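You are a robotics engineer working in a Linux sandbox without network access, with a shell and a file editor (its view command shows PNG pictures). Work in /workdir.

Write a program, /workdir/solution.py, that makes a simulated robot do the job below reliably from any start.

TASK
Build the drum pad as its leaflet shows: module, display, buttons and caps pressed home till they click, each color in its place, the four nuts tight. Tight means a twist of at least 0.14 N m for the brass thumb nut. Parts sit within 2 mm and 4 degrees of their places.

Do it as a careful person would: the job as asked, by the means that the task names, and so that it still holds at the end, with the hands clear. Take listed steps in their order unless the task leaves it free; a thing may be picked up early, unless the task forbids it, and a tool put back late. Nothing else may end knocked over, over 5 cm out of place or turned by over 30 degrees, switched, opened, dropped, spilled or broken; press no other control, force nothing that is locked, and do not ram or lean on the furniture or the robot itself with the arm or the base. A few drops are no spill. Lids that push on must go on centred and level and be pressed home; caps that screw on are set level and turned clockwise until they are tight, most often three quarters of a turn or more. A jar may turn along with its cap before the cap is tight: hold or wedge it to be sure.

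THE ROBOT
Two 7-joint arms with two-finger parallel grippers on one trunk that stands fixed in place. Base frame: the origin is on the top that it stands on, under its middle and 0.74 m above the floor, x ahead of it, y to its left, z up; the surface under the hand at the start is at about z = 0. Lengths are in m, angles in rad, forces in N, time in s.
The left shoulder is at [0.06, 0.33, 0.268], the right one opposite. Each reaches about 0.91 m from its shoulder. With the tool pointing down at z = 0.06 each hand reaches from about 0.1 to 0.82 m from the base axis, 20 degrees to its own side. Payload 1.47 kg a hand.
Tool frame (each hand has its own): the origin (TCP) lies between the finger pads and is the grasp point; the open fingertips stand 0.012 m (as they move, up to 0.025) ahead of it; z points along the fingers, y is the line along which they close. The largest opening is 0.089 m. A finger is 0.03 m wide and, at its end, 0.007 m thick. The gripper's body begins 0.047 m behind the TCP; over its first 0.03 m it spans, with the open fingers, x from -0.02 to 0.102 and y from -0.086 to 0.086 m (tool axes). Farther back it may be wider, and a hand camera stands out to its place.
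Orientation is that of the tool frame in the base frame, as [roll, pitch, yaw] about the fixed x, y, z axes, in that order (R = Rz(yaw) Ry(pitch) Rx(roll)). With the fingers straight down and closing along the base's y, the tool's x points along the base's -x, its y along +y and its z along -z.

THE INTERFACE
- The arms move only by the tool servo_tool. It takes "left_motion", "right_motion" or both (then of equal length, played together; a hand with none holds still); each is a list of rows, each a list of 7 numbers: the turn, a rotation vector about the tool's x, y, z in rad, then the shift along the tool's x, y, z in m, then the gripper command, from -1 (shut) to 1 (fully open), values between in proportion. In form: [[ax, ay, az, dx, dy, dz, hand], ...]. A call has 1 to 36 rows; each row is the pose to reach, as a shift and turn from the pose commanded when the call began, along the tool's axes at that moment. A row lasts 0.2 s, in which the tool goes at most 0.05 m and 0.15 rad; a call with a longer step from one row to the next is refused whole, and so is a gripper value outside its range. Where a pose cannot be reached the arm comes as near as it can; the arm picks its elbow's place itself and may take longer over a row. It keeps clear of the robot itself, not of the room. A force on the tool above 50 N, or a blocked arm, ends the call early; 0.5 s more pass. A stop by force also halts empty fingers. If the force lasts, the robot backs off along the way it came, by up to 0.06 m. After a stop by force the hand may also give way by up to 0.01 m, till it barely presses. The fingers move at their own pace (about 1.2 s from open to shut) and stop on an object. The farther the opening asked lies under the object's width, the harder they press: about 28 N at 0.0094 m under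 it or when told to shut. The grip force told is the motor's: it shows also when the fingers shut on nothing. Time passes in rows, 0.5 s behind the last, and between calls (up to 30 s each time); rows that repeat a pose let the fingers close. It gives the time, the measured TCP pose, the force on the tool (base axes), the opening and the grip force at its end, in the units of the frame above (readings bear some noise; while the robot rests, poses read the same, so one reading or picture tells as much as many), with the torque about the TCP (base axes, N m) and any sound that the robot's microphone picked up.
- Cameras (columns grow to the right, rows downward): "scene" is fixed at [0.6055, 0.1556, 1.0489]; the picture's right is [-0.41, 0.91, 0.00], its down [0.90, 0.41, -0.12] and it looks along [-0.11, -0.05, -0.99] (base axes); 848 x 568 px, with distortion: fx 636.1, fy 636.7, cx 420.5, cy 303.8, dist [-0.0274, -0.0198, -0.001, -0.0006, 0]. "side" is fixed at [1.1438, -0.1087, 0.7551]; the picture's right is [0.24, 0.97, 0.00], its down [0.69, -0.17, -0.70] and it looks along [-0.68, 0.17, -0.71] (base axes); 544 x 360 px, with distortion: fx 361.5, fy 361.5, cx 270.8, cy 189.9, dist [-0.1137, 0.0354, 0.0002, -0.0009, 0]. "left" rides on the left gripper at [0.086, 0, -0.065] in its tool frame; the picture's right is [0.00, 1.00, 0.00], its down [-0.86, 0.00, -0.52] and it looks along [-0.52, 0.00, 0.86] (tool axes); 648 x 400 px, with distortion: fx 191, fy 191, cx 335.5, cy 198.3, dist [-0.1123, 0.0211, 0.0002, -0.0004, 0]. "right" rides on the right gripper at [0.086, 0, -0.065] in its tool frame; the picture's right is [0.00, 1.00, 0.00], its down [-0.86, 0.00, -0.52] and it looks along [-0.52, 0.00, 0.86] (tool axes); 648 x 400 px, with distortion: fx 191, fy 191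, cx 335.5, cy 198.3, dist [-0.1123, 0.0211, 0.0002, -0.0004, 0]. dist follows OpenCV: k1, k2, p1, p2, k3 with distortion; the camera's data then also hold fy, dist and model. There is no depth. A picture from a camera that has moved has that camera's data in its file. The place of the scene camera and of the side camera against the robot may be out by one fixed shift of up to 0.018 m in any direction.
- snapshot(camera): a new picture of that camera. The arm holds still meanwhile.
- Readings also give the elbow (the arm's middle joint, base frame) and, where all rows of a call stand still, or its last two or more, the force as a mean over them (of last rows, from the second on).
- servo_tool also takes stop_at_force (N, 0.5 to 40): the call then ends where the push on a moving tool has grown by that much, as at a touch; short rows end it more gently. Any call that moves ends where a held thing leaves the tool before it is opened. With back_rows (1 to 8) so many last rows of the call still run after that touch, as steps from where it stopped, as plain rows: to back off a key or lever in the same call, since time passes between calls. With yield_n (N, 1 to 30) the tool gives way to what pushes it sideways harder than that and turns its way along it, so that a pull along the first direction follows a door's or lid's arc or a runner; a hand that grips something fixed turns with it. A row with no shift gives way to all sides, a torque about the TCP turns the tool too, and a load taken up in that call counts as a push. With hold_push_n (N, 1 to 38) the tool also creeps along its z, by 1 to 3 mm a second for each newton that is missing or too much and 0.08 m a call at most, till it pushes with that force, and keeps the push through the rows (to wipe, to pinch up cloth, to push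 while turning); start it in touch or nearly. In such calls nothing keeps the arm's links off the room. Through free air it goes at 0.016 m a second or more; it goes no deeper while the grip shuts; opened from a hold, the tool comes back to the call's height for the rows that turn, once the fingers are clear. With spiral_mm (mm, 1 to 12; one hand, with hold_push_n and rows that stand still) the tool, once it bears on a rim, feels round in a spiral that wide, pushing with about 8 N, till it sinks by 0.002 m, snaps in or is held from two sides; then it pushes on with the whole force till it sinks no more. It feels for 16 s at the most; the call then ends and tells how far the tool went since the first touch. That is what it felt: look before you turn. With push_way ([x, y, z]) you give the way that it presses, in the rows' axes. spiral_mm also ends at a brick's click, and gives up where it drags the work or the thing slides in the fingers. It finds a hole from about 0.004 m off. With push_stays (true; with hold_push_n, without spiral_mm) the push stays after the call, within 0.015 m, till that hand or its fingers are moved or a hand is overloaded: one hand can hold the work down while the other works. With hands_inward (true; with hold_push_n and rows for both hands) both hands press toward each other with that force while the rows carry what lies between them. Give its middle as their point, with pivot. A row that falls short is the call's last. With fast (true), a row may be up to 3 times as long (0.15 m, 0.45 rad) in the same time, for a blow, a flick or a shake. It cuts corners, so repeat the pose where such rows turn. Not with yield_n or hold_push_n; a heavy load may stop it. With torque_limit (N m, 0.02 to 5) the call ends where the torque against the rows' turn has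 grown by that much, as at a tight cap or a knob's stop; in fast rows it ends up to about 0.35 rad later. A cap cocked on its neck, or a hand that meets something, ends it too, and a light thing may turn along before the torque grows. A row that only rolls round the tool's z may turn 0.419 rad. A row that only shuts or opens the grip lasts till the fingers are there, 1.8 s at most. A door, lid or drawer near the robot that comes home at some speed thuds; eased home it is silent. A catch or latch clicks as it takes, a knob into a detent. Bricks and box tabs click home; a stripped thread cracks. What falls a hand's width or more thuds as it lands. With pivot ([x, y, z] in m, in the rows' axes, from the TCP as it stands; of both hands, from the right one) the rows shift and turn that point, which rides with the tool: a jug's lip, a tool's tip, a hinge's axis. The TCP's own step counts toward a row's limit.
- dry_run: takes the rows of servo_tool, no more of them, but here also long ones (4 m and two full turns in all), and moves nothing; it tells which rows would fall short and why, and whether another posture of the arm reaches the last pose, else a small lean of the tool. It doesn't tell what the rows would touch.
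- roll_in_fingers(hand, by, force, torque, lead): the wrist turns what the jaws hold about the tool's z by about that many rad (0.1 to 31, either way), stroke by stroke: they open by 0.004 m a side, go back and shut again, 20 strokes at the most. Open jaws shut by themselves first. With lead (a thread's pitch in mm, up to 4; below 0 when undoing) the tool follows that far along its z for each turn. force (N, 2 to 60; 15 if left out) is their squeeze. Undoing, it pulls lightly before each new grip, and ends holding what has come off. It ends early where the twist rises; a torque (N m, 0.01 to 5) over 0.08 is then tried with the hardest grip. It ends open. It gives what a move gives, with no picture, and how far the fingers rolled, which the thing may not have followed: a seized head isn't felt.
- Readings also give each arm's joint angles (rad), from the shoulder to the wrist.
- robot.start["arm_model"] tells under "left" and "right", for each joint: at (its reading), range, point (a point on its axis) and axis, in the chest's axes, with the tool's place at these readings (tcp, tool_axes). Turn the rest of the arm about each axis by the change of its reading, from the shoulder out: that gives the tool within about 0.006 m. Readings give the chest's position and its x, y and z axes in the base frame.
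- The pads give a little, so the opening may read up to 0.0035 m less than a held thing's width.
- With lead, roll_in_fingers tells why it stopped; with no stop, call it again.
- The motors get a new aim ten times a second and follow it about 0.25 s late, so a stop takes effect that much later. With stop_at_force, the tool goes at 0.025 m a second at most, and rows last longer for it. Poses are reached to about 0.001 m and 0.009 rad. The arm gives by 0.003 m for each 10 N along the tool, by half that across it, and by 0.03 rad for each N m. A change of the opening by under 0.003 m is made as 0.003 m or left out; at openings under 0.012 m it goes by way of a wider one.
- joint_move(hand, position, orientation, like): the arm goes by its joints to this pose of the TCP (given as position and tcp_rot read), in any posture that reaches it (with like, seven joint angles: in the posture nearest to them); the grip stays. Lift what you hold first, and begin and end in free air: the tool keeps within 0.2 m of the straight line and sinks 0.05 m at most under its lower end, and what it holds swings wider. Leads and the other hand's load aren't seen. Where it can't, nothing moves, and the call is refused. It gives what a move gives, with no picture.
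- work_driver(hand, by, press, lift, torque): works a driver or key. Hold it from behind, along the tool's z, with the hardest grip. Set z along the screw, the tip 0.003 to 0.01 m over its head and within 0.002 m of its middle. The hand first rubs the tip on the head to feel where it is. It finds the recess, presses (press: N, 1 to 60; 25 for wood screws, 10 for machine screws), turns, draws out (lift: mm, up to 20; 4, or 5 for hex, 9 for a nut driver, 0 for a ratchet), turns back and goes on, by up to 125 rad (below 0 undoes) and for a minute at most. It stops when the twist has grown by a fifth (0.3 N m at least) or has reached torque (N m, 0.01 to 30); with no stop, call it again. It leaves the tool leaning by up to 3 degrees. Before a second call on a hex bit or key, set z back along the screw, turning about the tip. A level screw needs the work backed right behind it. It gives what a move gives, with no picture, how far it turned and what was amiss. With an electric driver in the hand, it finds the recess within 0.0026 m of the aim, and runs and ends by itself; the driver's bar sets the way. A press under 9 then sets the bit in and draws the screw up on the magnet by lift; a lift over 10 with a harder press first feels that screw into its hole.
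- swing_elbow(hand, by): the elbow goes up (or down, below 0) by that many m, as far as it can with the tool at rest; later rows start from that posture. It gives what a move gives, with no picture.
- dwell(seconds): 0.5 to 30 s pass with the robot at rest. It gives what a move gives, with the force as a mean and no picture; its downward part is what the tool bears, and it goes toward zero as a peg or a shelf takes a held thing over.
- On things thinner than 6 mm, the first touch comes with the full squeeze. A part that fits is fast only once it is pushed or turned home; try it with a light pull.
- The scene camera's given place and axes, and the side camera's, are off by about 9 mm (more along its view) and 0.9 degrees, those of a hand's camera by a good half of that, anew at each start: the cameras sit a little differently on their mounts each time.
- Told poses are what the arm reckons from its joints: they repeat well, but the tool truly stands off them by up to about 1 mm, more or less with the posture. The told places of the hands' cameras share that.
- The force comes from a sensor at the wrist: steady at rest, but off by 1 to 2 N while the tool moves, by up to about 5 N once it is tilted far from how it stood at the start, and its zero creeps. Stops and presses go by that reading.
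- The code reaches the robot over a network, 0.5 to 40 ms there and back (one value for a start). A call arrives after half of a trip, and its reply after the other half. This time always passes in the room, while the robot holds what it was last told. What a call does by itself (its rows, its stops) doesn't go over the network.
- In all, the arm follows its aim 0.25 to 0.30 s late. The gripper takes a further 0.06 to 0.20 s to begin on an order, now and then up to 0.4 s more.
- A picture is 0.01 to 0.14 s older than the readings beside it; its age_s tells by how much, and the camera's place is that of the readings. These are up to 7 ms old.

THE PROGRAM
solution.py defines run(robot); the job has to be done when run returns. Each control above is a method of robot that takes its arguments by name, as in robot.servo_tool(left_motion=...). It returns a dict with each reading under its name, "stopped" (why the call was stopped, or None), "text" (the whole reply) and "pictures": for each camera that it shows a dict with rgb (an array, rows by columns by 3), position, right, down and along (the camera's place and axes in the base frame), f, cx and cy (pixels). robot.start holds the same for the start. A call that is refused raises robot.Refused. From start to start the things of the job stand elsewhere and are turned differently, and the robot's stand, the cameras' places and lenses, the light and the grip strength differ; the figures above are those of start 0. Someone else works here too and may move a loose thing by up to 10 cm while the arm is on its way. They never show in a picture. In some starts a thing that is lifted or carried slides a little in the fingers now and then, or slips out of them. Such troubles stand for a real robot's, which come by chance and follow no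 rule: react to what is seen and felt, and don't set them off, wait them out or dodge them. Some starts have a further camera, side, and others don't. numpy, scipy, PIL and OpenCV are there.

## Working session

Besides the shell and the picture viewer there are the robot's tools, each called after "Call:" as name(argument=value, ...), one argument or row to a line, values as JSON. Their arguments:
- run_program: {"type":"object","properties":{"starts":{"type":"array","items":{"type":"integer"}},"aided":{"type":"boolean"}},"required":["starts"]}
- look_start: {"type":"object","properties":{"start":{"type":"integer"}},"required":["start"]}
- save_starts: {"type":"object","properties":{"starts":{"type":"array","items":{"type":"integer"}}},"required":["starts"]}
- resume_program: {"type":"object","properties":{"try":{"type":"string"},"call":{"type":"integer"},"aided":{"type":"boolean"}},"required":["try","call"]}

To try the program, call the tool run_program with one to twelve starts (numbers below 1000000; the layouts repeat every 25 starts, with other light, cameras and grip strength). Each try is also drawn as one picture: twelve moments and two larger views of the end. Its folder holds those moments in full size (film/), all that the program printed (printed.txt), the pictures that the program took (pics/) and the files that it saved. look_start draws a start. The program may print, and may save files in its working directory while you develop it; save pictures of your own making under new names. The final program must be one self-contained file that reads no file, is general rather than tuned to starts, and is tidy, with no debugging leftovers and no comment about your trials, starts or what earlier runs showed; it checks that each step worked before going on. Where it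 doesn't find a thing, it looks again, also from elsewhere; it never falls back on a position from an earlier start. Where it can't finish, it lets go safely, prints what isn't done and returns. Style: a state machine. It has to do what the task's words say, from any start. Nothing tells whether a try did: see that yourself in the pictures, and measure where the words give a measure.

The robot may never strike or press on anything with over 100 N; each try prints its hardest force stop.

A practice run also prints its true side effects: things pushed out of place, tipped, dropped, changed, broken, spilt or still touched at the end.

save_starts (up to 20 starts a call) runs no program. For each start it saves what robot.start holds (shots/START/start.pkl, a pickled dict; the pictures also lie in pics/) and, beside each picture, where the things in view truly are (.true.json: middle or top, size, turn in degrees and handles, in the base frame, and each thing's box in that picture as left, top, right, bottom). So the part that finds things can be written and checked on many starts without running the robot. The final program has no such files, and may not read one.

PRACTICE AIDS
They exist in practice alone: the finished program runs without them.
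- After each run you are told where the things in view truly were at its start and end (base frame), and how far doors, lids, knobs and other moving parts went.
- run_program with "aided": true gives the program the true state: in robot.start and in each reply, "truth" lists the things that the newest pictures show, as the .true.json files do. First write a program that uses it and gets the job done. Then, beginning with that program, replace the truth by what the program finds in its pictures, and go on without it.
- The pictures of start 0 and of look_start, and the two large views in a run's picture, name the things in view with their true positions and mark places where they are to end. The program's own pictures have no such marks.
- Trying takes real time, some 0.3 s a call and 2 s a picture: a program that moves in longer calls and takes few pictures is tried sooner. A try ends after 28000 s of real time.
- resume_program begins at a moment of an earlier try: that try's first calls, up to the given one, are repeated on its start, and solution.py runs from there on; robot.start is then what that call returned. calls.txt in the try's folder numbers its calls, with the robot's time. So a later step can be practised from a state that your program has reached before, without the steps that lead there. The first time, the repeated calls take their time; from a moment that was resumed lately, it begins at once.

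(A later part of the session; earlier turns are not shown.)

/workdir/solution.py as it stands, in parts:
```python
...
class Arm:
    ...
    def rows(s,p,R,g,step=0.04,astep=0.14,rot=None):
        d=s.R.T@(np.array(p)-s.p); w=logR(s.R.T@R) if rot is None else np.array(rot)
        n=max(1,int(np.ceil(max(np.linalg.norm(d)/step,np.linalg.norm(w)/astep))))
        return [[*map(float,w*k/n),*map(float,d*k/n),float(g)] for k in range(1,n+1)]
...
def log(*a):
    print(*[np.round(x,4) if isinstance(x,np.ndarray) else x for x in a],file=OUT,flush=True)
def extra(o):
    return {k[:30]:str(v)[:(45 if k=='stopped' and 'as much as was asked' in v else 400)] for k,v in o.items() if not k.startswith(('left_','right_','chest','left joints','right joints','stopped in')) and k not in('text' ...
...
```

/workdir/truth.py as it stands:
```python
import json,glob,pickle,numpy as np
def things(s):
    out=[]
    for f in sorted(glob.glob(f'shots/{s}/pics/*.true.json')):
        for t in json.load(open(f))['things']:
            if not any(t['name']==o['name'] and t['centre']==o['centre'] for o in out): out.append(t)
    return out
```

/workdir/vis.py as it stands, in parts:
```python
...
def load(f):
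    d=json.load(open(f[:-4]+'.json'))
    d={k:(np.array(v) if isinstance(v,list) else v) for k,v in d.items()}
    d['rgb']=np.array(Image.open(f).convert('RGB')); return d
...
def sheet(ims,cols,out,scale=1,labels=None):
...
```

Call:
resume_program(
  try="009_start1",
  call=143,
  aided=true,
)

```text
start 1: the program ran to its end; ended at 417 s after 77 calls; force stops 0; side effects: none; picture: runs/010_start1/film.png
truly, at the start (base frame, m): encoder board middle [0.448, 0.275, 0.045], turned 90.0 degrees; face plate middle [0.465, -0.31, 0.025], turned 90.0 degrees; controller module middle [0.592, -0.224, 0.016], turned 166.0 degrees; round display middle [0.653, 0.244, 0.019], turned 85.0 degrees; brass thumb nut middle [0.564, -0.149, 0.016], turned -66.0 degrees; brass thumb nut middle [0.597, -0.03, 0.016], turned -107.0 degrees; brass thumb nut middle [0.616, 0.046, 0.016], turned -165.0 degrees; brass thumb nut middle [0.607, -0.087, 0.016], turned -76.0 degrees; arcade button middle [0.685, 0.043, 0.018], turned 24.0 degrees; arcade button middle [0.645, 0.305, 0.028], turned 90.0 degrees; arcade button middle [0.58, 0.365, 0.028], turned 90.0 degrees; arcade button middle [0.573, 0.23, 0.022], turned -174.0 degrees; arcade button middle [0.635, 0.359, 0.023], turned 132.0 degrees; arcade button middle [0.58, 0.305, 0.028], turned 90.0 degrees; arcade button middle [0.69, -0.014, 0.017], turned 18.0 degrees; arcade button middle [0.502, 0.157, 0.023], turned 88.0 degrees
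truly, at the end (base frame, m): encoder board middle [0.484, -0.009, 0.045], turned 91.0 degrees; face plate middle [0.483, -0.009, 0.051], turned 91.0 degrees; controller module middle [0.466, -0.064, 0.032], turned 91.0 degrees; round display middle [0.432, -0.01, 0.041], turned 91.0 degrees; brass thumb nut middle [0.564, -0.149, 0.016], turned -66.0 degrees; brass thumb nut middle [0.554, 0.092, 0.06], turned -132.0 degrees; brass thumb nut middle [0.616, 0.046, 0.016], turned -165.0 degrees; brass thumb nut middle [0.607, -0.087, 0.016], turned -76.0 degrees; arcade button middle [0.686, 0.041, 0.018], turned 3.0 degrees; arcade button middle [0.645, 0.305, 0.028], turned 90.0 degrees; arcade button middle [0.58, 0.365, 0.028], turned 90.0 degrees; arcade button middle [0.573, 0.229, 0.023], turned -174.0 degrees; arcade button middle [0.635, 0.359, 0.023], turned 132.0 degrees; arcade button middle [0.533, -0.032, 0.046], turned 89.0 degrees; arcade button middle [0.69, -0.015, 0.017], turned 8.0 degrees; arcade button middle [0.502, 0.157, 0.023], turned 88.0 degrees
```

```bash
cd /workdir; cat runs/010*/out.txt; tail -1 runs/010*/calls.txt
```

```text
above 187.2 [ 0.4927 -0.0095  0.0965] [-0.003 -0.435 -0.001] yaw 0.11 w 0.0236 F [ 0.   0.3 -1.4] [-0.02, -0.02, -0.02] {}
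plate down 190.3 [ 0.4927 -0.0093  0.076 ] [ 0.005 -0.436  0.001] yaw -0.11 w 0.0236 F [-0.9  0.2  0.8] [0.0, 0.02, -0.04] {'stopped': 'stopped in row 13 (right hand): the force on '}
  truth face plate [0.486, -0.01, 0.051] 90.0 0 [0.049, 0.053]
  truth face plate [0.486, -0.01, 0.051] 90.0 0 [0.049, 0.053]
nut 202.2 [ 0.5971 -0.0298  0.0378] [0.004 0.    0.   ] yaw 0.0 w 0.0184 F [ 0.2  0.2 -0.1] [-0.01, 0.02, 0.01] {}
  truth brass thumb nut [0.597, -0.031, 0.086] -113.0 0 [0.079, 0.093]
nut touch 209.7 [0.5575 0.0901 0.0863] [ 0.     0.005 -0.   ] yaw 0.23 w 0.0184 F [0.1 0.3 0.4] [-0.05, -0.01, -0.01] {'stopped': 'stopped in row 7 (right hand): the force on t'}
  truth brass thumb nut [0.557, 0.09, 0.064] -113.0 0 [0.058, 0.071]
roll 271.4 [0.5546 0.0914 0.0835] [ 0.01  -0.001  0.   ] yaw -140.32 w 0.0287 F [ 0.3 -0.1 -0.2] [0.02, 0.03, 0.01] {'the right upper arm leant on s': '', 'fingers rolled': '18.151', 'strokes': '7'}
 0.1
right_joint angles: [-1.726, -1.286, 1.77, 1.283, 1.251, 1.466, 2.625]
right_elbow: [0.155, -0.057, 0.34]
the right upper arm leant on something, up to 9 N
chest position: [-0.0001, -0.0003, 0.2679]
chest axes: [[1.0, 0.0, 0.0], [0.0, 1.0, 0.0], [0.0, 0.0, 1.0]]
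fingers rolled: 18.151
strokes: 7
  truth brass thumb nut [0.555, 0.091, 0.062] -73.0 0 [0.055, 0.068]
roll 330.8 [0.5545 0.0918 0.081 ] [ 0.002 -0.005 -0.   ] yaw -140.37 w 0.0287 F [-0.2  0.3 -0.6] [-0.04, -0.03, 0.01] {'fingers rolled': '15.708', 'strokes': '6'}
 right_gripper_width: 0.0287
right_finger_force: 0.2
right_joint angles: [-1.723, -1.295, 1.766, 1.281, 1.25, 1.463, 2.632]
right_elbow: [0.154, -0.056, 0.3381]
chest position: [-0.0001, -0.0003, 0.2679]
chest axes: [[1.0, 0.0, 0.0], [0.0, 1.0, 0.0], [0.0, 0.0, 1.0]]
fingers rolled: 15.708
strokes: 6
  truth brass thumb nut [0.555, 0.091, 0.06] 107.0 0 [0.053, 0.066]
roll 365.8 [0.5537 0.0927 0.0802] [ 0.003 -0.004  0.   ] yaw 26.59 w 0.0287 F [ 0.   0.  -0.4] [-0.01, -0.02, 0.0] {'stopped': 'the twist at the wrist rose to the torque asked for', 'fingers rolled': '4.328', 'strokes': '4'}
 int angles: [-1.77, -1.143, 1.984, 1.297, 1.033, 1.323, -0.23]
right_elbow: [0.1609, -0.07, 0.3702]
chest position: [-0.0001, -0.0003, 0.2679]
chest axes: [[1.0, 0.0, 0.0], [0.0, 1.0, 0.0], [0.0, 0.0, 1.0]]
fingers rolled: 4.328
strokes: 4
stopped: the twist at the wrist rose to the torque asked for
  truth brass thumb nut [0.554, 0.092, 0.06] -132.0 0 [0.053, 0.066]
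cap 377.1 [ 0.6525 -0.2833  0.0414] [ 0.004 -0.004 -0.   ] yaw 90.13 w 0.0184 F [ 0.1  0.  -0.3] [-0.01, 0.0, 0.0] {}
cap spiral 386.2 [ 0.4335 -0.0817  0.0885] [0.    0.002 0.   ] yaw 89.78 w 0.0184 F [-1.2  0.1  2.1] [-0.05, 0.04, 0.01] {'stopped': 'stopped in row 3 (right hand): it sank and bears again, or is held from two sides; the commanded pose is now the measured one', 'the right tool went since the ': '[-0.0001, -0.0005, -0.0095]'}
button 398.8 [0.5802 0.3047 0.0595] [-0.004 -0.    -0.   ] yaw 0.29 w 0.0287 F [0.7 0.  0. ] [-0.02, 0.07, 0.0] {}
button touch 406.7 [ 0.5347 -0.0334  0.1025] [ 0.002  0.003 -0.   ] yaw 0.11 w 0.0287 F [-0.1  0.1  1.6] [0.02, 0.05, -0.01] {'stopped': 'stopped in row 4 (left hand): the force on th'}
  truth arcade button [0.535, -0.033, 0.071] 90.0 1 [0.052, 0.091]
button spiral 414.0 [ 0.5333 -0.0322  0.078 ] [ 0.002 -0.    -0.   ] yaw -0.4 w 0.0287 F [0.1 0.4 1.4] [0.04, -0.09, 0.0] {'stopped': 'stopped in row 3 (left hand): it sank and bears again, or is held from two sides; the commanded pose is now the measured one', 'the left tool went since the f': '[-0.002, 0.0014, -0.0244]'}
  truth arcade button [0.534, -0.032, 0.047] 90.0 3 [0.027, 0.067]
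220 416.6 s snapshot
```

```bash
cd /workdir
python3 -c "
from vis import *
fs=sorted(glob.glob('runs/010_start1/pics/*.png'));fs=[f for f in fs if 'side' not in f and 'scene' not in f];print(fs)
ims=[load(f)['rgb'][90:300,195:475] for f in fs[-12:]]
sheet(ims,4,'v/a.png',1.65)
"
```

```text
['runs/010_start1/pics/181_right.png', 'runs/010_start1/pics/186_right.png', 'runs/010_start1/pics/193_right.png', 'runs/010_start1/pics/200_right.png', 'runs/010_start1/pics/213_right.png', 'runs/010_start1/pics/217_right.png', 'runs/010_start1/pics/224_right.png', 'runs/010_start1/pics/229_right.png', 'runs/010_start1/pics/234_right.png', 'runs/010_start1/pics/243_left.png', 'runs/010_start1/pics/248_left.png', 'runs/010_start1/pics/256_left.png']
```

View /workdir/v/a.png

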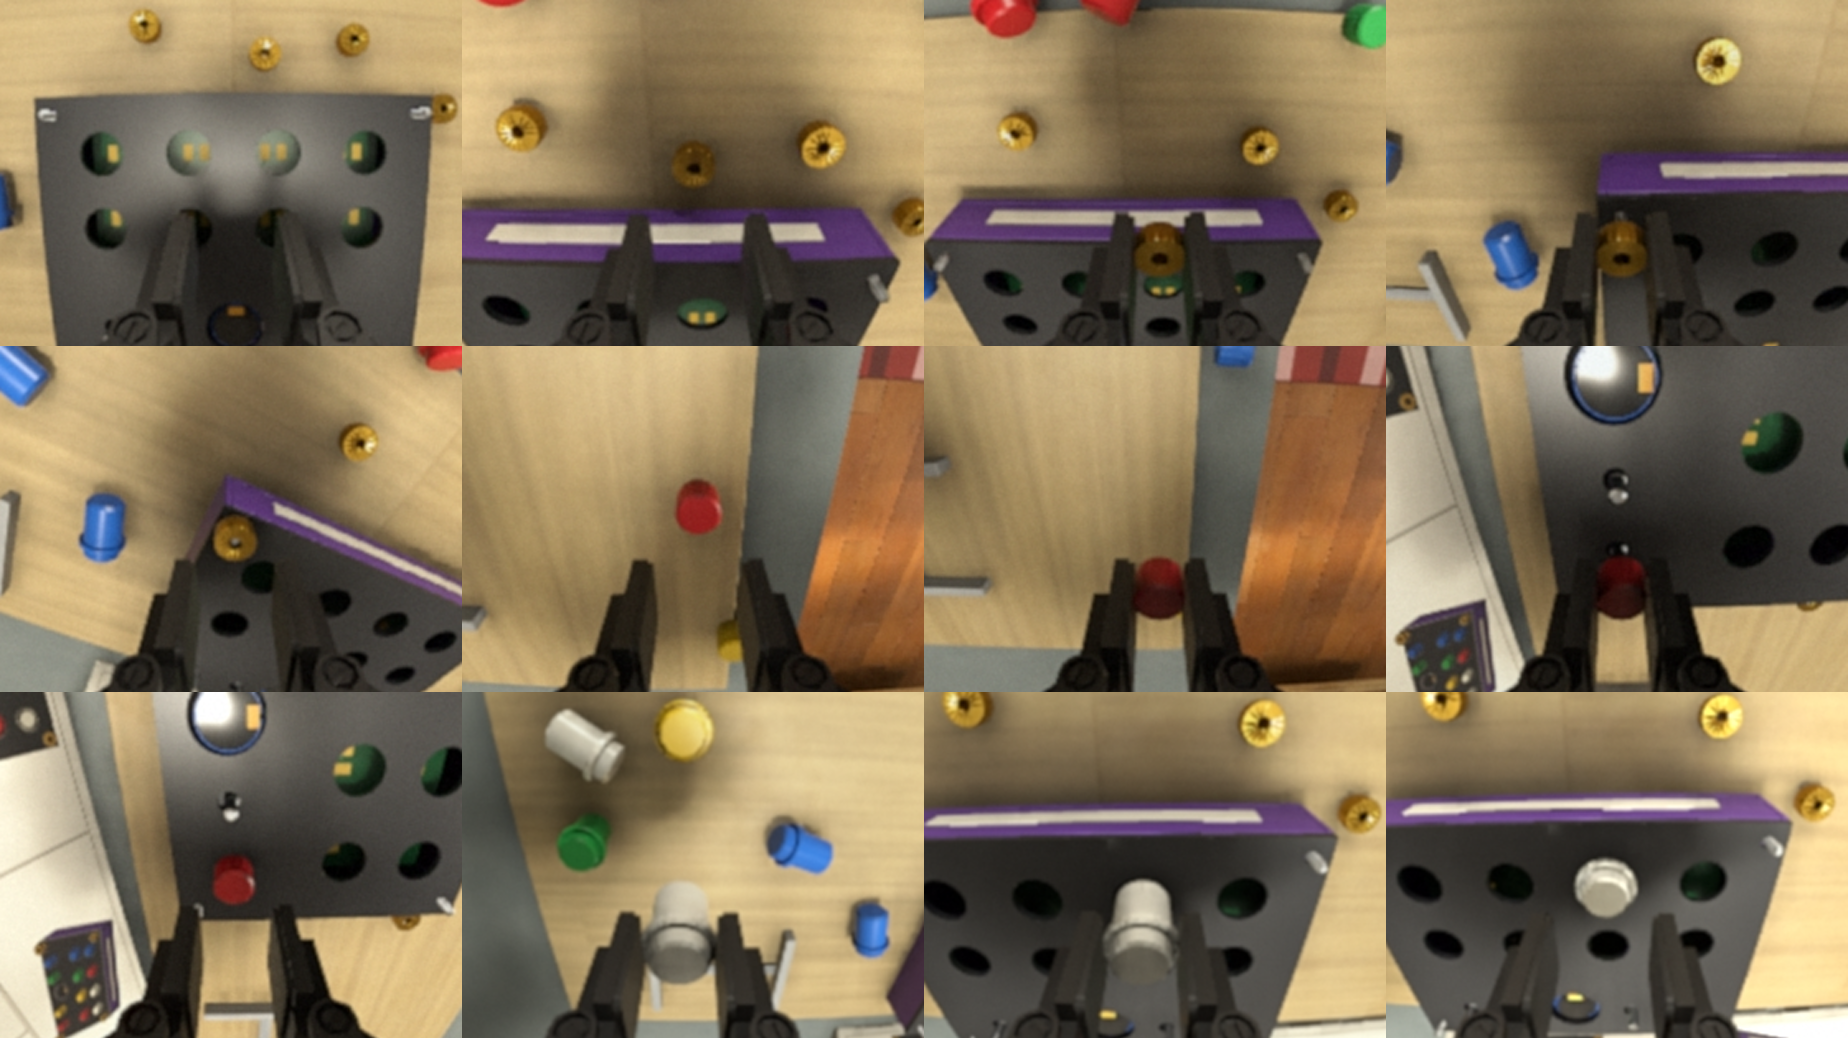

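```bash
cd /workdir
mkdir -p src; cat > src/a_geometry.py <<'E'
"""Builds the drum pad kit in the order of its leaflet.

The hand cameras are calibrated on the kit itself. Every part is found by fitting its shape to
the pictures, stood upright if it lies, taken from above and fitted to its seat under force
control. A state machine (class Job) drives the work and checks each step before the next.
"""
import itertools

import cv2
import numpy as np
from scipy import ndimage
from scipy.spatial.transform import Rotation

# ------------------------------------------------------------------------------------------------
# Geometry
# ------------------------------------------------------------------------------------------------

MM = 0.001
DEG = np.pi / 180
UP = np.array([0.0, 0.0, 1.0])
FLIP = np.diag([1.0, -1.0, -1.0])


def turn(vector):
    return cv2.Rodrigues(np.asarray(vector, float))[0]


def turn_vector(matrix):
    return Rotation.from_matrix(matrix).as_rotvec()


def unit(vector):
    return vector / (np.linalg.norm(vector, axis=-1, keepdims=True) + 1e-12)


def wrap(angle):
    return (angle + np.pi) % (2 * np.pi) - np.pi


def heading(vector):
    return float(np.arctan2(vector[1], vector[0]))


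def level(angle):
    return np.array([np.cos(angle), np.sin(angle), 0.0])


def apart(a, b):
    """Level distance between two points."""
    return float(np.hypot(a[0] - b[0], a[1] - b[1]))


def pointing(yaw, lean=0.0, roll=0.0):
    """Tool axes with the fingers down, the camera's side toward yaw and raised by lean."""
    return turn(UP * yaw) @ FLIP @ turn([0, lean, 0]) @ turn([roll, 0, 0])


def pointing_angles(axes):
    yaw, pitch, roll = Rotation.from_matrix(axes @ FLIP).as_euler("ZYX")
    return np.array([yaw, -pitch, roll])


class Pose:
    """A place p and axes R. Called with points in its own frame, it gives them in the parent's."""

    def __init__(self, p=(0, 0, 0), R=np.eye(3)):
        self.p, self.R = np.array(p, float), np.array(R, float)

    @staticmethod
    def flat(p, yaw):
        return Pose(p, turn(UP * yaw))

    def __call__(self, points):
        return np.asarray(points, float) @ self.R.T + self.p

    def __mul__(self, other):
        return Pose(self(other.p), self.R @ other.R)

    def local(self, points):
        return (np.asarray(points, float) - self.p) @ self.R

    def inverse(self):
        return Pose(-self.p @ self.R, self.R.T)

    def shifted(self, by):
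        return Pose(self.p + by, self.R)

    def raised(self, by):
        return self.shifted(UP * by)

    def at_height(self, z):
        return self.raised(z - self.p[2])

    def nudged(self, step):
        """Shifted by step[:3] and turned about its origin by step[3:], in the parent's axes."""
        return Pose(self.p + step[:3], turn(step[3:]) @ self.R)

    @property
    def yaw(self):
        return heading(self.R[:, 0])

    @property
    def axis(self):
        return self.R[:, 2]

    @property
    def tilt(self):
        return float(np.arccos(np.clip(self.R[2, 2], -1, 1)))


def ring(u, v, z, radius, count):
    """Samples of a level circle given in mm: rows of a point (m) and the tangent there."""
    a = (np.arange(count) + 0.5) * 2 * np.pi / count
    points = np.c_[u + radius * np.cos(a), v + radius * np.sin(a), np.full(count, z)]
    return np.c_[points * MM, -np.sin(a), np.cos(a), np.zeros(count)]


def line(start, end, count):
    """Samples of a straight edge given in mm, in the form of ring()."""
    start, end = np.array(start, float), np.array(end, float)
    share = (np.arange(count)[:, None] + 1) / (count + 1)
    return np.c_[(start + share * (end - start)) * MM, np.tile(unit(end - start), (count, 1))]


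def frame(u, v, z, width, depth, across, along):
    """Samples of a level rectangle given in mm, in the form of ring()."""
    corners = [(u + i * width / 2, v + j * depth / 2, z)
               for i, j in ((-1, -1), (1, -1), (1, 1), (-1, 1))]
    return np.vstack([line(corners[k], corners[(k + 1) % 4], (across, along)[k % 2])
                      for k in range(4)])


def placed(edges, pose):
    return np.c_[pose(edges[:, :3]), edges[:, 3:] @ pose.R.T]


def box_points(low, high, spacing):
    """Points on the faces of a box."""
    ticks = [np.linspace(a, b, max(2, int(np.ceil(abs(b - a) / spacing)) + 1))
             for a, b in zip(low, high)]
    grid = np.stack(np.meshgrid(*ticks, indexing="ij"), -1).reshape(-1, 3)
    return grid[(np.isclose(grid, low) | np.isclose(grid, high)).any(1)]


def least_squares(residuals, count, firmness, noise, rounds=4):
    """Robust Gauss-Newton from zero. firmness(x) gives further residuals, which are trusted."""
    x = np.zeros(count)
    for _ in range(rounds):
        r, prior = residuals(x), firmness(x)
        steps = x + 1e-5 * np.eye(count)
        slope = np.stack([residuals(s) - r for s in steps], 1) / 1e-5
        hold = np.stack([firmness(s) - prior for s in steps], 1) / 1e-5
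        weight = 1 / (1 + (r / noise) ** 2)
        normal = slope.T @ (slope * weight[:, None]) + hold.T @ hold + 1e-3 * np.eye(count)
        x = x - np.linalg.solve(normal, slope.T @ (r * weight) + hold.T @ prior)
    return x


E
cat > src/c_view.py <<'E'
# ------------------------------------------------------------------------------------------------
# Pictures
# ------------------------------------------------------------------------------------------------

class View:
    """A picture with its camera. A hand camera's place follows from the tool's and its mount."""

    def __init__(self, picture, arm=None):
        self.rgb = np.asarray(picture["rgb"], np.float32)
        self.focus = np.array([picture["f"], picture.get("fy", picture["f"])])
        self.middle = np.array([picture["cx"], picture["cy"]])
        self.lens = np.array(picture.get("dist", np.zeros(5)), float)
        self.told = Pose(picture["position"],
                         np.stack([picture[k] for k in ("right", "down", "along")], 1))
        self.arm, self.tool = arm, arm.pose if arm else None
        self.opening = arm.opening if arm else None
        self.clear = np.ones(self.rgb.shape[:2], np.uint8)
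        if arm:
            for low, high in hand_boxes(arm.opening)[:7]:
                corners = self.project(self.tool(box_points(low, high, 0.02)))
                cv2.fillConvexPoly(self.clear, cv2.convexHull(corners.astype(np.int32)), 0)
        self.clear = cv2.erode(self.clear, np.ones((5, 5)), borderValue=0)

    @property
    def camera(self):
        return self.tool * self.arm.mount if self.arm else self.told

    def project(self, points, camera=None):
        local = (camera or self.camera).local(points)
        flat = local[..., :2] / np.maximum(local[..., 2:], 1e-3)
        flat = flat / np.maximum(np.linalg.norm(flat, axis=-1, keepdims=True) / 3, 1)
        return self._distort(flat) * self.focus + self.middle

    def _distort(self, flat):
        k1, k2, p1, p2, k3 = self.lens
        x, y = flat[..., 0], flat[..., 1]
        r2 = x * x + y * y
        gain = 1 + r2 * (k1 + r2 * (k2 + r2 * k3))
        return np.stack([x * gain + 2 * p1 * x * y + p2 * (r2 + 2 * x * x),
                         y * gain + 2 * p2 * x * y + p1 * (r2 + 2 * y * y)], -1)

    def sample(self, pixels, layer=None):
        """Values of the picture, or of a layer of its size, at pixels of any shape."""
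        layer = self.rgb if layer is None else layer
        flat = np.asarray(pixels, np.float32).reshape(-1, 2)
        padded = np.resize(flat, (len(flat) // 512 + 1, 512, 2))
        values = cv2.remap(layer, padded, None, cv2.INTER_LINEAR)
        values = values.reshape(-1, *layer.shape[2:])[:len(flat)]
        return values.reshape(np.shape(pixels)[:-1] + layer.shape[2:])

    def sees(self, points):
        """Whether points lie in the useful part of the picture and not behind the hand."""
        ahead = unit(self.camera.local(points))[..., 2] > 0.52
        return ahead & (self.sample(self.project(points), self.clear) > 0)

    def trace(self, edges, reach):
        """For edge samples, the nearby picture edge: its pixel, the normal, whether it's found."""
        points = edges[:, :3]
        pixels = self.project(points)
        along = unit(self.project(points + edges[:, 3:] * 1e-4) - pixels)
        normal = along[:, ::-1] * [1, -1]
        steps = np.arange(-reach - 1, reach + 1.01, 0.5)
        comb = pixels[:, None] + steps[:, None] * normal[:, None]
        profile = sum(self.sample(comb + k * along[:, None]) for k in (-1, 0, 1)) / 3
        slope = np.linalg.norm(profile[:, 2:] - profile[:, :-2], axis=2)
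        steps = steps[2:-2]
        before, here, after = slope[:, :-2], slope[:, 1:-1], slope[:, 2:]
        merit = here * (here >= before) * (here >= after) * np.exp(-0.5 * (steps / reach) ** 2)
        best = (np.arange(len(points)), merit.argmax(1))
        bend = np.minimum(before[best] - 2 * here[best] + after[best], -1e-3)
        offset = steps[best[1]] + np.clip(0.25 * (before[best] - after[best]) / bend, -0.5, 0.5)
        found = (merit[best] > 3.5) & self.sees(points)
        return pixels + offset[:, None] * normal, normal, found


def ground_grid(centre, half, cell, z):
    """Points of a level square grid; x grows with the columns and y with the rows."""
    ticks = np.arange(-int(half / cell), int(half / cell) + 1) * cell
    x, y = np.meshgrid(centre[0] + ticks, centre[1] + ticks)
    return np.stack([x, y, np.full_like(x, z)], -1)


def edge_field(view, grid):
    """Edges of the picture laid onto a grid, as cosine and sine of twice their direction."""
    top = view.sample(view.project(grid))
    top = np.log(cv2.GaussianBlur(top, (0, 0), 0.7) + 25)
    dx, dy = (cv2.Sobel(top, -1, *order, scale=1 / 8) for order in ((1, 0), (0, 1)))
    field = np.stack([(dy * dy - dx * dx).sum(2), -2 * (dx * dy).sum(2)], -1)
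    field /= np.linalg.norm(field, axis=2, keepdims=True) + 0.05 ** 2
    seen = cv2.erode(view.sees(grid).astype(np.uint8), np.ones((3, 3)))
    return cv2.GaussianBlur(field * seen[..., None], (0, 0), 0.7)


def search_panel(panel, view, centre, radius, yaws, cell):
    """The level pose within radius of centre, at one of yaws, that suits the picture best."""
    margin = int(np.hypot(*panel.size) / 2 / cell) + 2
    half = (int(radius / cell) + margin + 0.5) * cell
    layers = [(edge_field(view, ground_grid(centre, half, cell, panel.rest + z)),
               panel.edges[np.isclose(panel.edges[:, 2], z)]) for z in np.unique(panel.edges[:, 2])]
    grid = ground_grid(centre, half, cell, panel.rest)
    tint = np.where(view.sees(grid), panel.tint(view.sample(view.project(grid))), 0.3)
    size = len(grid) - 2 * margin

    def gathered(layer, points, pose):
        cells = np.round(pose(points)[:, :2] / cell).astype(int) + margin
        return (layer[row:row + size, column:column + size] for column, row in cells)

    best, best_score = None, -np.inf
    for yaw in yaws:
        pose = Pose.flat((0, 0, 0), yaw)
        score = 0
        for field, edges in layers:
            double = 2 * (np.arctan2(edges[:, 4], edges[:, 3]) + yaw)
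            ways = np.c_[np.cos(double), np.sin(double)].astype(np.float32)
            for patch, way in zip(gathered(field, edges[:, :3], pose), ways):
                score = score + patch[..., 0] * way[0] + patch[..., 1] * way[1]
        share = sum(gathered(tint, panel.face, pose)) / len(panel.face)
        score = score / len(panel.edges) * (0.2 + share)
        row, column = np.unravel_index(score.argmax(), score.shape)
        if score[row, column] > best_score:
            best, best_score = Pose.flat(grid[row + margin, column + margin], yaw), score.max()
    return best


def edge_misfit(view, points, traced, camera=None):
    pixels, normal, found = traced
    return ((view.project(points, camera) - pixels) * normal).sum(1)[found]


LEVEL = np.array([0.02, 0.02, 1e-5, 1e-5, 1e-5, 0.2])
LOOSE = np.array([0.02, 0.02, 0.005, 0.05, 0.05, 0.2])


def fit_edges(edges, pose, views, freedom=LEVEL, reaches=(4, 2.5, 1.5, 1.5)):
    """Fits a pose to the pictures' edges. Gives it and the share of seen edges that agree."""
    start = pose
    for reach in reaches:
        traced = [view.trace(placed(edges, pose), reach) for view in views]
        moved = np.r_[pose.p - start.p, turn_vector(pose.R @ start.R.T)]

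        def residuals(step):
            points = pose.nudged(step)(edges[:, :3])
            return np.concatenate([edge_misfit(v, points, t) for v, t in zip(views, traced)])

        step = least_squares(residuals, 6, lambda s: (moved + s) / freedom, 0.2 + reach / 5, 3)
        agree = (np.abs(residuals(step)) < 0.8).sum()
        pose = pose.nudged(step)
    seen = sum(view.sees(pose(edges[:, :3])).sum() for view in views)
    return pose, agree / max(seen, 0.25 * len(edges))


def calibrate(arm, views, panels):
    """Refines the mount of a hand's camera together with the poses of the panels that it saw."""
    names = list(panels)
    for reach in (7, 5, 3, 2, 1.5, 1.5):
        pairs = [(view, k, view.trace(placed(PANELS[name].edges, panels[name]), reach))
                 for view in views for k, name in enumerate(names)]
        pairs = [pair for pair in pairs if pair[2][2].sum() > 20]
        tips = [(view, view.trace(placed(FINGERTIPS, view.tool), reach, False)) for view in views]
        off = np.r_[arm.mount.p - MOUNT.p, turn_vector(arm.mount.R @ MOUNT.R.T)]

        def unpack(x):
            return arm.mount.nudged(x[:6]), [
                panels[name].nudged(np.r_[step[:2], 0, 0, 0, step[2]])
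                for name, step in zip(names, x[6:].reshape(-1, 3))]

        def residuals(x):
            mount, poses = unpack(x)
            points = [pose(PANELS[name].edges[:, :3]) for name, pose in zip(names, poses)]
            return np.concatenate(
                [edge_misfit(v, points[k], t, v.tool * mount) for v, k, t in pairs]
                + [edge_misfit(v, v.tool(FINGERTIPS[:, :3]), t, v.tool * mount) for v, t in tips])

        x = least_squares(residuals, 6 + 3 * len(names),
                          lambda x: (off + x[:6]) / MOUNT_SPREAD, 0.2 + reach / 5, 3)
        misfit = np.median(np.abs(residuals(x)))
        arm.mount, poses = unpack(x)
        panels = dict(zip(names, poses))
    return panels, misfit


E
python3 - <<'E'
s=open('/workdir/src/c_view.py').read()
s=s.replace("def trace(self, edges, reach):","def trace(self, edges, reach, masked=True):").replace("found = (merit[best] > 3.5) & self.sees(points)","found = (merit[best] > 3.5) & (self.sees(points) | (not masked))")
open('/workdir/src/c_view.py','w').write(s)
E
cat > src/b_kit.py <<'E'
# ------------------------------------------------------------------------------------------------
# The kit. Its frames have u to the right and v upward in the leaflet's view from above.
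# ------------------------------------------------------------------------------------------------

MAT = 9 * MM
BUTTON_HOLES = [(u, v) for v in (-8, -50) for u in (-72, -24, 24, 72)]
SHAFTS = [(u, 52) for u in (-72, -38, 38, 72)]
STUDS = [(-100, -72), (100, 72), (100, -72), (-100, 72)]
PINS = [(-48, -29), (48, -29), (78, 19)]


def is_purple(rgb):
    r, g, b = np.moveaxis(rgb, -1, 0)
    return ((b > 1.25 * g + 6) & (r > 1.05 * g + 3) & (b > r)).astype(np.float32)


def is_green(rgb):
    r, g, b = np.moveaxis(rgb, -1, 0)
    return ((g > 1.25 * r + 4) & (g > 1.1 * b + 4)).astype(np.float32)


def is_charcoal(rgb):
    r, g, b = np.moveaxis(rgb, -1, 0)
    return ((np.ptp(rgb, axis=-1) < 0.3 * g + 6) & (g < 135)).astype(np.float32)


class Panel:
    """One of the three large things. Its origin is the middle of its top, which rests at rest."""

    def __init__(self, size, rest, tint, face, edges):
        self.size, self.rest, self.tint = np.array(size) * MM, rest * MM, tint
        self.face, self.edges = np.vstack(face)[:, :3], np.vstack(edges)


PANELS = {
    "case": Panel(
        (220, 164), 49, is_purple, [frame(0, 0, 0, 195, 140, 6, 5)],
        [frame(0, 0, 0, 219.7, 163.6, 18, 14), frame(0, 0, 0, 212.1, 156, 14, 10),
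         frame(0, 0, -30.6, 148.9, 99.4, 14, 10)]
        + [ring(u, v, -28, 4.6, 8) for u, v in PINS]),
    "board": Panel(
        (180, 132), 25, is_green, [frame(0, 0, 0, 165, 70, 6, 3), frame(0, -10, 0, 90, 40, 3, 1)],
        [frame(0, 0, 0, 179.4, 131.4, 16, 12)]
        + [frame(u + side, v, 0, 6.6, 10.6, 1, 2) for u, v in BUTTON_HOLES for side in (-5, 5)]
        + [ring(u, v, 0, 2.5, 6) for u, v in PINS]),
    "plate": Panel(
        (220, 164), 27, is_charcoal, [frame(0, 0, 0, 195, 150, 6, 5), frame(0, 0, 0, 100, 55, 4, 0)],
        [frame(0, 0, 0, 219.6, 163.6, 16, 12), ring(0, 52, 0, 16.6, 20)]
        + [ring(u, v, 0, 12.1, 14) for u, v in BUTTON_HOLES]
        + [ring(u, v, 0, 4.7, 6) for u, v in SHAFTS]),
}


# ------------------------------------------------------------------------------------------------
# The hand
# ------------------------------------------------------------------------------------------------

FULL_OPENING = 0.089
PAD = 15 * MM
MOUNT = Pose((0.0863, 0, -0.065), np.array([[0, 1, 0], [-0.85574, 0, -0.5174],
                                            [-0.5174, 0, 0.85574]]).T)
MOUNT_SPREAD = np.array([0.004, 0.004, 0.004, 0.01, 0.01, 0.01])
FINGERTIPS = np.vstack([edge for side in (-1, 1) for edge in (
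    line((15, side * 46, 10.8), (15, side * 51.3, 10.8), 2),
    line((15, side * 51.6, 10), (15, side * 51.6, -5), 4),
    line((10, side * 44.35, 10.3), (-15, side * 44.35, 10.3), 4),
    line((-15, side * 44.35, 8), (-15, side * 44.35, -15), 4))])


def tip_lead(opening):
    """How far the fingertips stand ahead of the TCP."""
    return float(np.interp(opening / MM, [0, 20, 30, 45, 60, 75, 89],
                           [24.4, 25.4, 25.1, 23.5, 21, 17.3, 12.5])) * MM


def hand_boxes(opening):
    """The hand as boxes in the tool frame: pads, fingers, links, palm, camera, body and wrist."""
    inner, tip = opening / 2 / MM, tip_lead(opening) / MM
    halves = [((-15, inner, tip - 19), (15, inner + 6.5, tip)),
              ((-16, inner, tip - 40), (16, inner + 12, tip - 19)),
              ((-18, inner, -47), (18, inner + 34, tip - 44))]
    boxes = [((x0, side * y0, z0), (x1, side * y1, z1))
             for (x0, y0, z0), (x1, y1, z1) in halves for side in (-1, 1)]
    boxes += [((-21, -66 - inner / 2, -80), (21, 66 + inner / 2, -47)),
              ((66, -22, -95), (103, 22, -47)),
              ((-38, -60, -150), (38, 60, -80))]
    return np.array(boxes) * MM


E
cat > build.sh <<'E'
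#!/bin/bash
# ./build.sh [extra.py ...] -> solution.py ; always also lib.py
cd /workdir; cat src/*.py > lib.py; cat lib.py "$@" > solution.py
E
chmod +x build.sh; ./build.sh; cat > t.py <<'E'
from lib import *
from truth import things
import pickle,time
for s in range(25):
    st=pickle.load(open(f'shots/{s}/start.pkl','rb'));v=View(st['pictures']['scene']);T={t['name']:t for t in things(s)}
    t0=time.time()
    c=search_panel(PANELS['case'],v,(0.45,0),0.35,np.arange(0,180,4)*DEG,0.004)
    out=[]
    for n,k in(('board','encoder board'),('plate','face plate')):
        p=search_panel(PANELS[n],v,c.p,0.42,c.yaw+np.array([-4,0,4,176,180,184])*DEG,0.003)
        out+=[np.round((p.p-T[k]['centre'])[:2]*1000),round(wrap(p.yaw-T[k]['yaw']*DEG)/DEG)]
    P=Pose.flat(T['face plate']['centre'],T['face plate']['yaw']*DEG)
    print(s,np.round(P.local(c.p)[:2]*1000),round(c.yaw/DEG),out,round(time.time()-t0,1))
E
python3 t.py
```

```text
0 [303.   9.] 136 [array([-17., -23.]), 1, array([-14., -29.]), 1] 0.8
1 [318. -13.] 92 [array([-6., 21.]), -2, array([-8., 12.]), 2] 0.8
2 [302. -35.] 136 [array([ 3., 14.]), 1, array([ 0., 10.]), 1] 0.8
3 [328. -17.] 88 [array([-2., 22.]), -2, array([-4., 22.]), 2] 0.8
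4 [294.   7.] 88 [array([-26.,  -3.]), -2, array([-37., -12.]), -2] 0.9
5 [306. -25.] 88 [array([3., 3.]), -2, array([4., 6.]), -2] 0.8
6 [310. -29.] 88 [array([ 1., 13.]), -2, array([-4., 13.]), -2] 0.8
7 [306. -29.] 88 [array([10.,  9.]), -2, array([2., 3.]), -2] 0.8
8 [310. -17.] 88 [array([-2., 22.]), -2, array([-7., 19.]), -2] 0.8
9 [295. -28.] 136 [array([3., 3.]), 1, array([9., 0.]), 1] 0.8
10 [310. -25.] 88 [array([ 3., 13.]), 2, array([4., 4.]), 2] 0.8
11 [294.  -9.] 92 [array([-13.,   3.]), 2, array([-15.,  -6.]), 2] 0.8
12 [308.  -7.] 136 [array([-15.,   1.]), 1, array([-21.,  -2.]), 1] 0.8
13 [286.  -1.] 88 [array([-21., -14.]), 2, array([-20., -23.]), 2] 0.8
14 [302.   7.] 92 [array([-32.,   8.]), 2, array([-22.,  -4.]), 2] 0.8
15 [282. -13.] 88 [array([-12.,  -6.]), 2, array([ -8., -21.]), 2] 0.8
16 [274. -25.] 88 [array([ -6., -23.]), -2, array([-11., -26.]), 2] 0.8
17 [294. -17.] 88 [array([-17.,  -3.]), 2, array([-16.,  -3.]), 2] 0.8
18 [310. -37.] 88 [array([ 0., 22.]), 2, array([ 7., 10.]), 2] 0.8
19 [318. -45.] 92 [array([23., 12.]), 2, array([24., 15.]), 2] 0.8
20 [328. -29.] 92 [array([10., 28.]), -2, array([ 5., 25.]), -2] 0.8
21 [292. -19.] 92 [array([-6., -8.]), -2, array([-20., -14.]), -2] 0.8
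22 [322. -29.] 92 [array([10., 25.]), -2, array([-1., 25.]), -2] 0.8
23 [310.   3.] 88 [array([-22.,  16.]), 2, array([-21.,   4.]), 2] 0.8
24 [298. -21.] 88 [array([5., 1.]), -2, array([ -3., -11.]), -2] 0.8
```

```bash
cd /workdir; ls; cat build.sh; wc -l src/*
```

```text
base.py
build.sh
e1.py
fitdev.py
lib.py
out.txt
par1.pkl
pics
runs
shots
solution.py
src
start0
t.py
t2.py
t3.py
truth.py
v
vis.py
#!/bin/bash
# ./build.sh [extra.py ...] -> solution.py ; always also lib.py
cd /workdir; cat src/*.py > lib.py; cat lib.py "$@" > solution.py
  158 src/a_geometry.py
   89 src/b_kit.py
  181 src/c_view.py
  428 total
```

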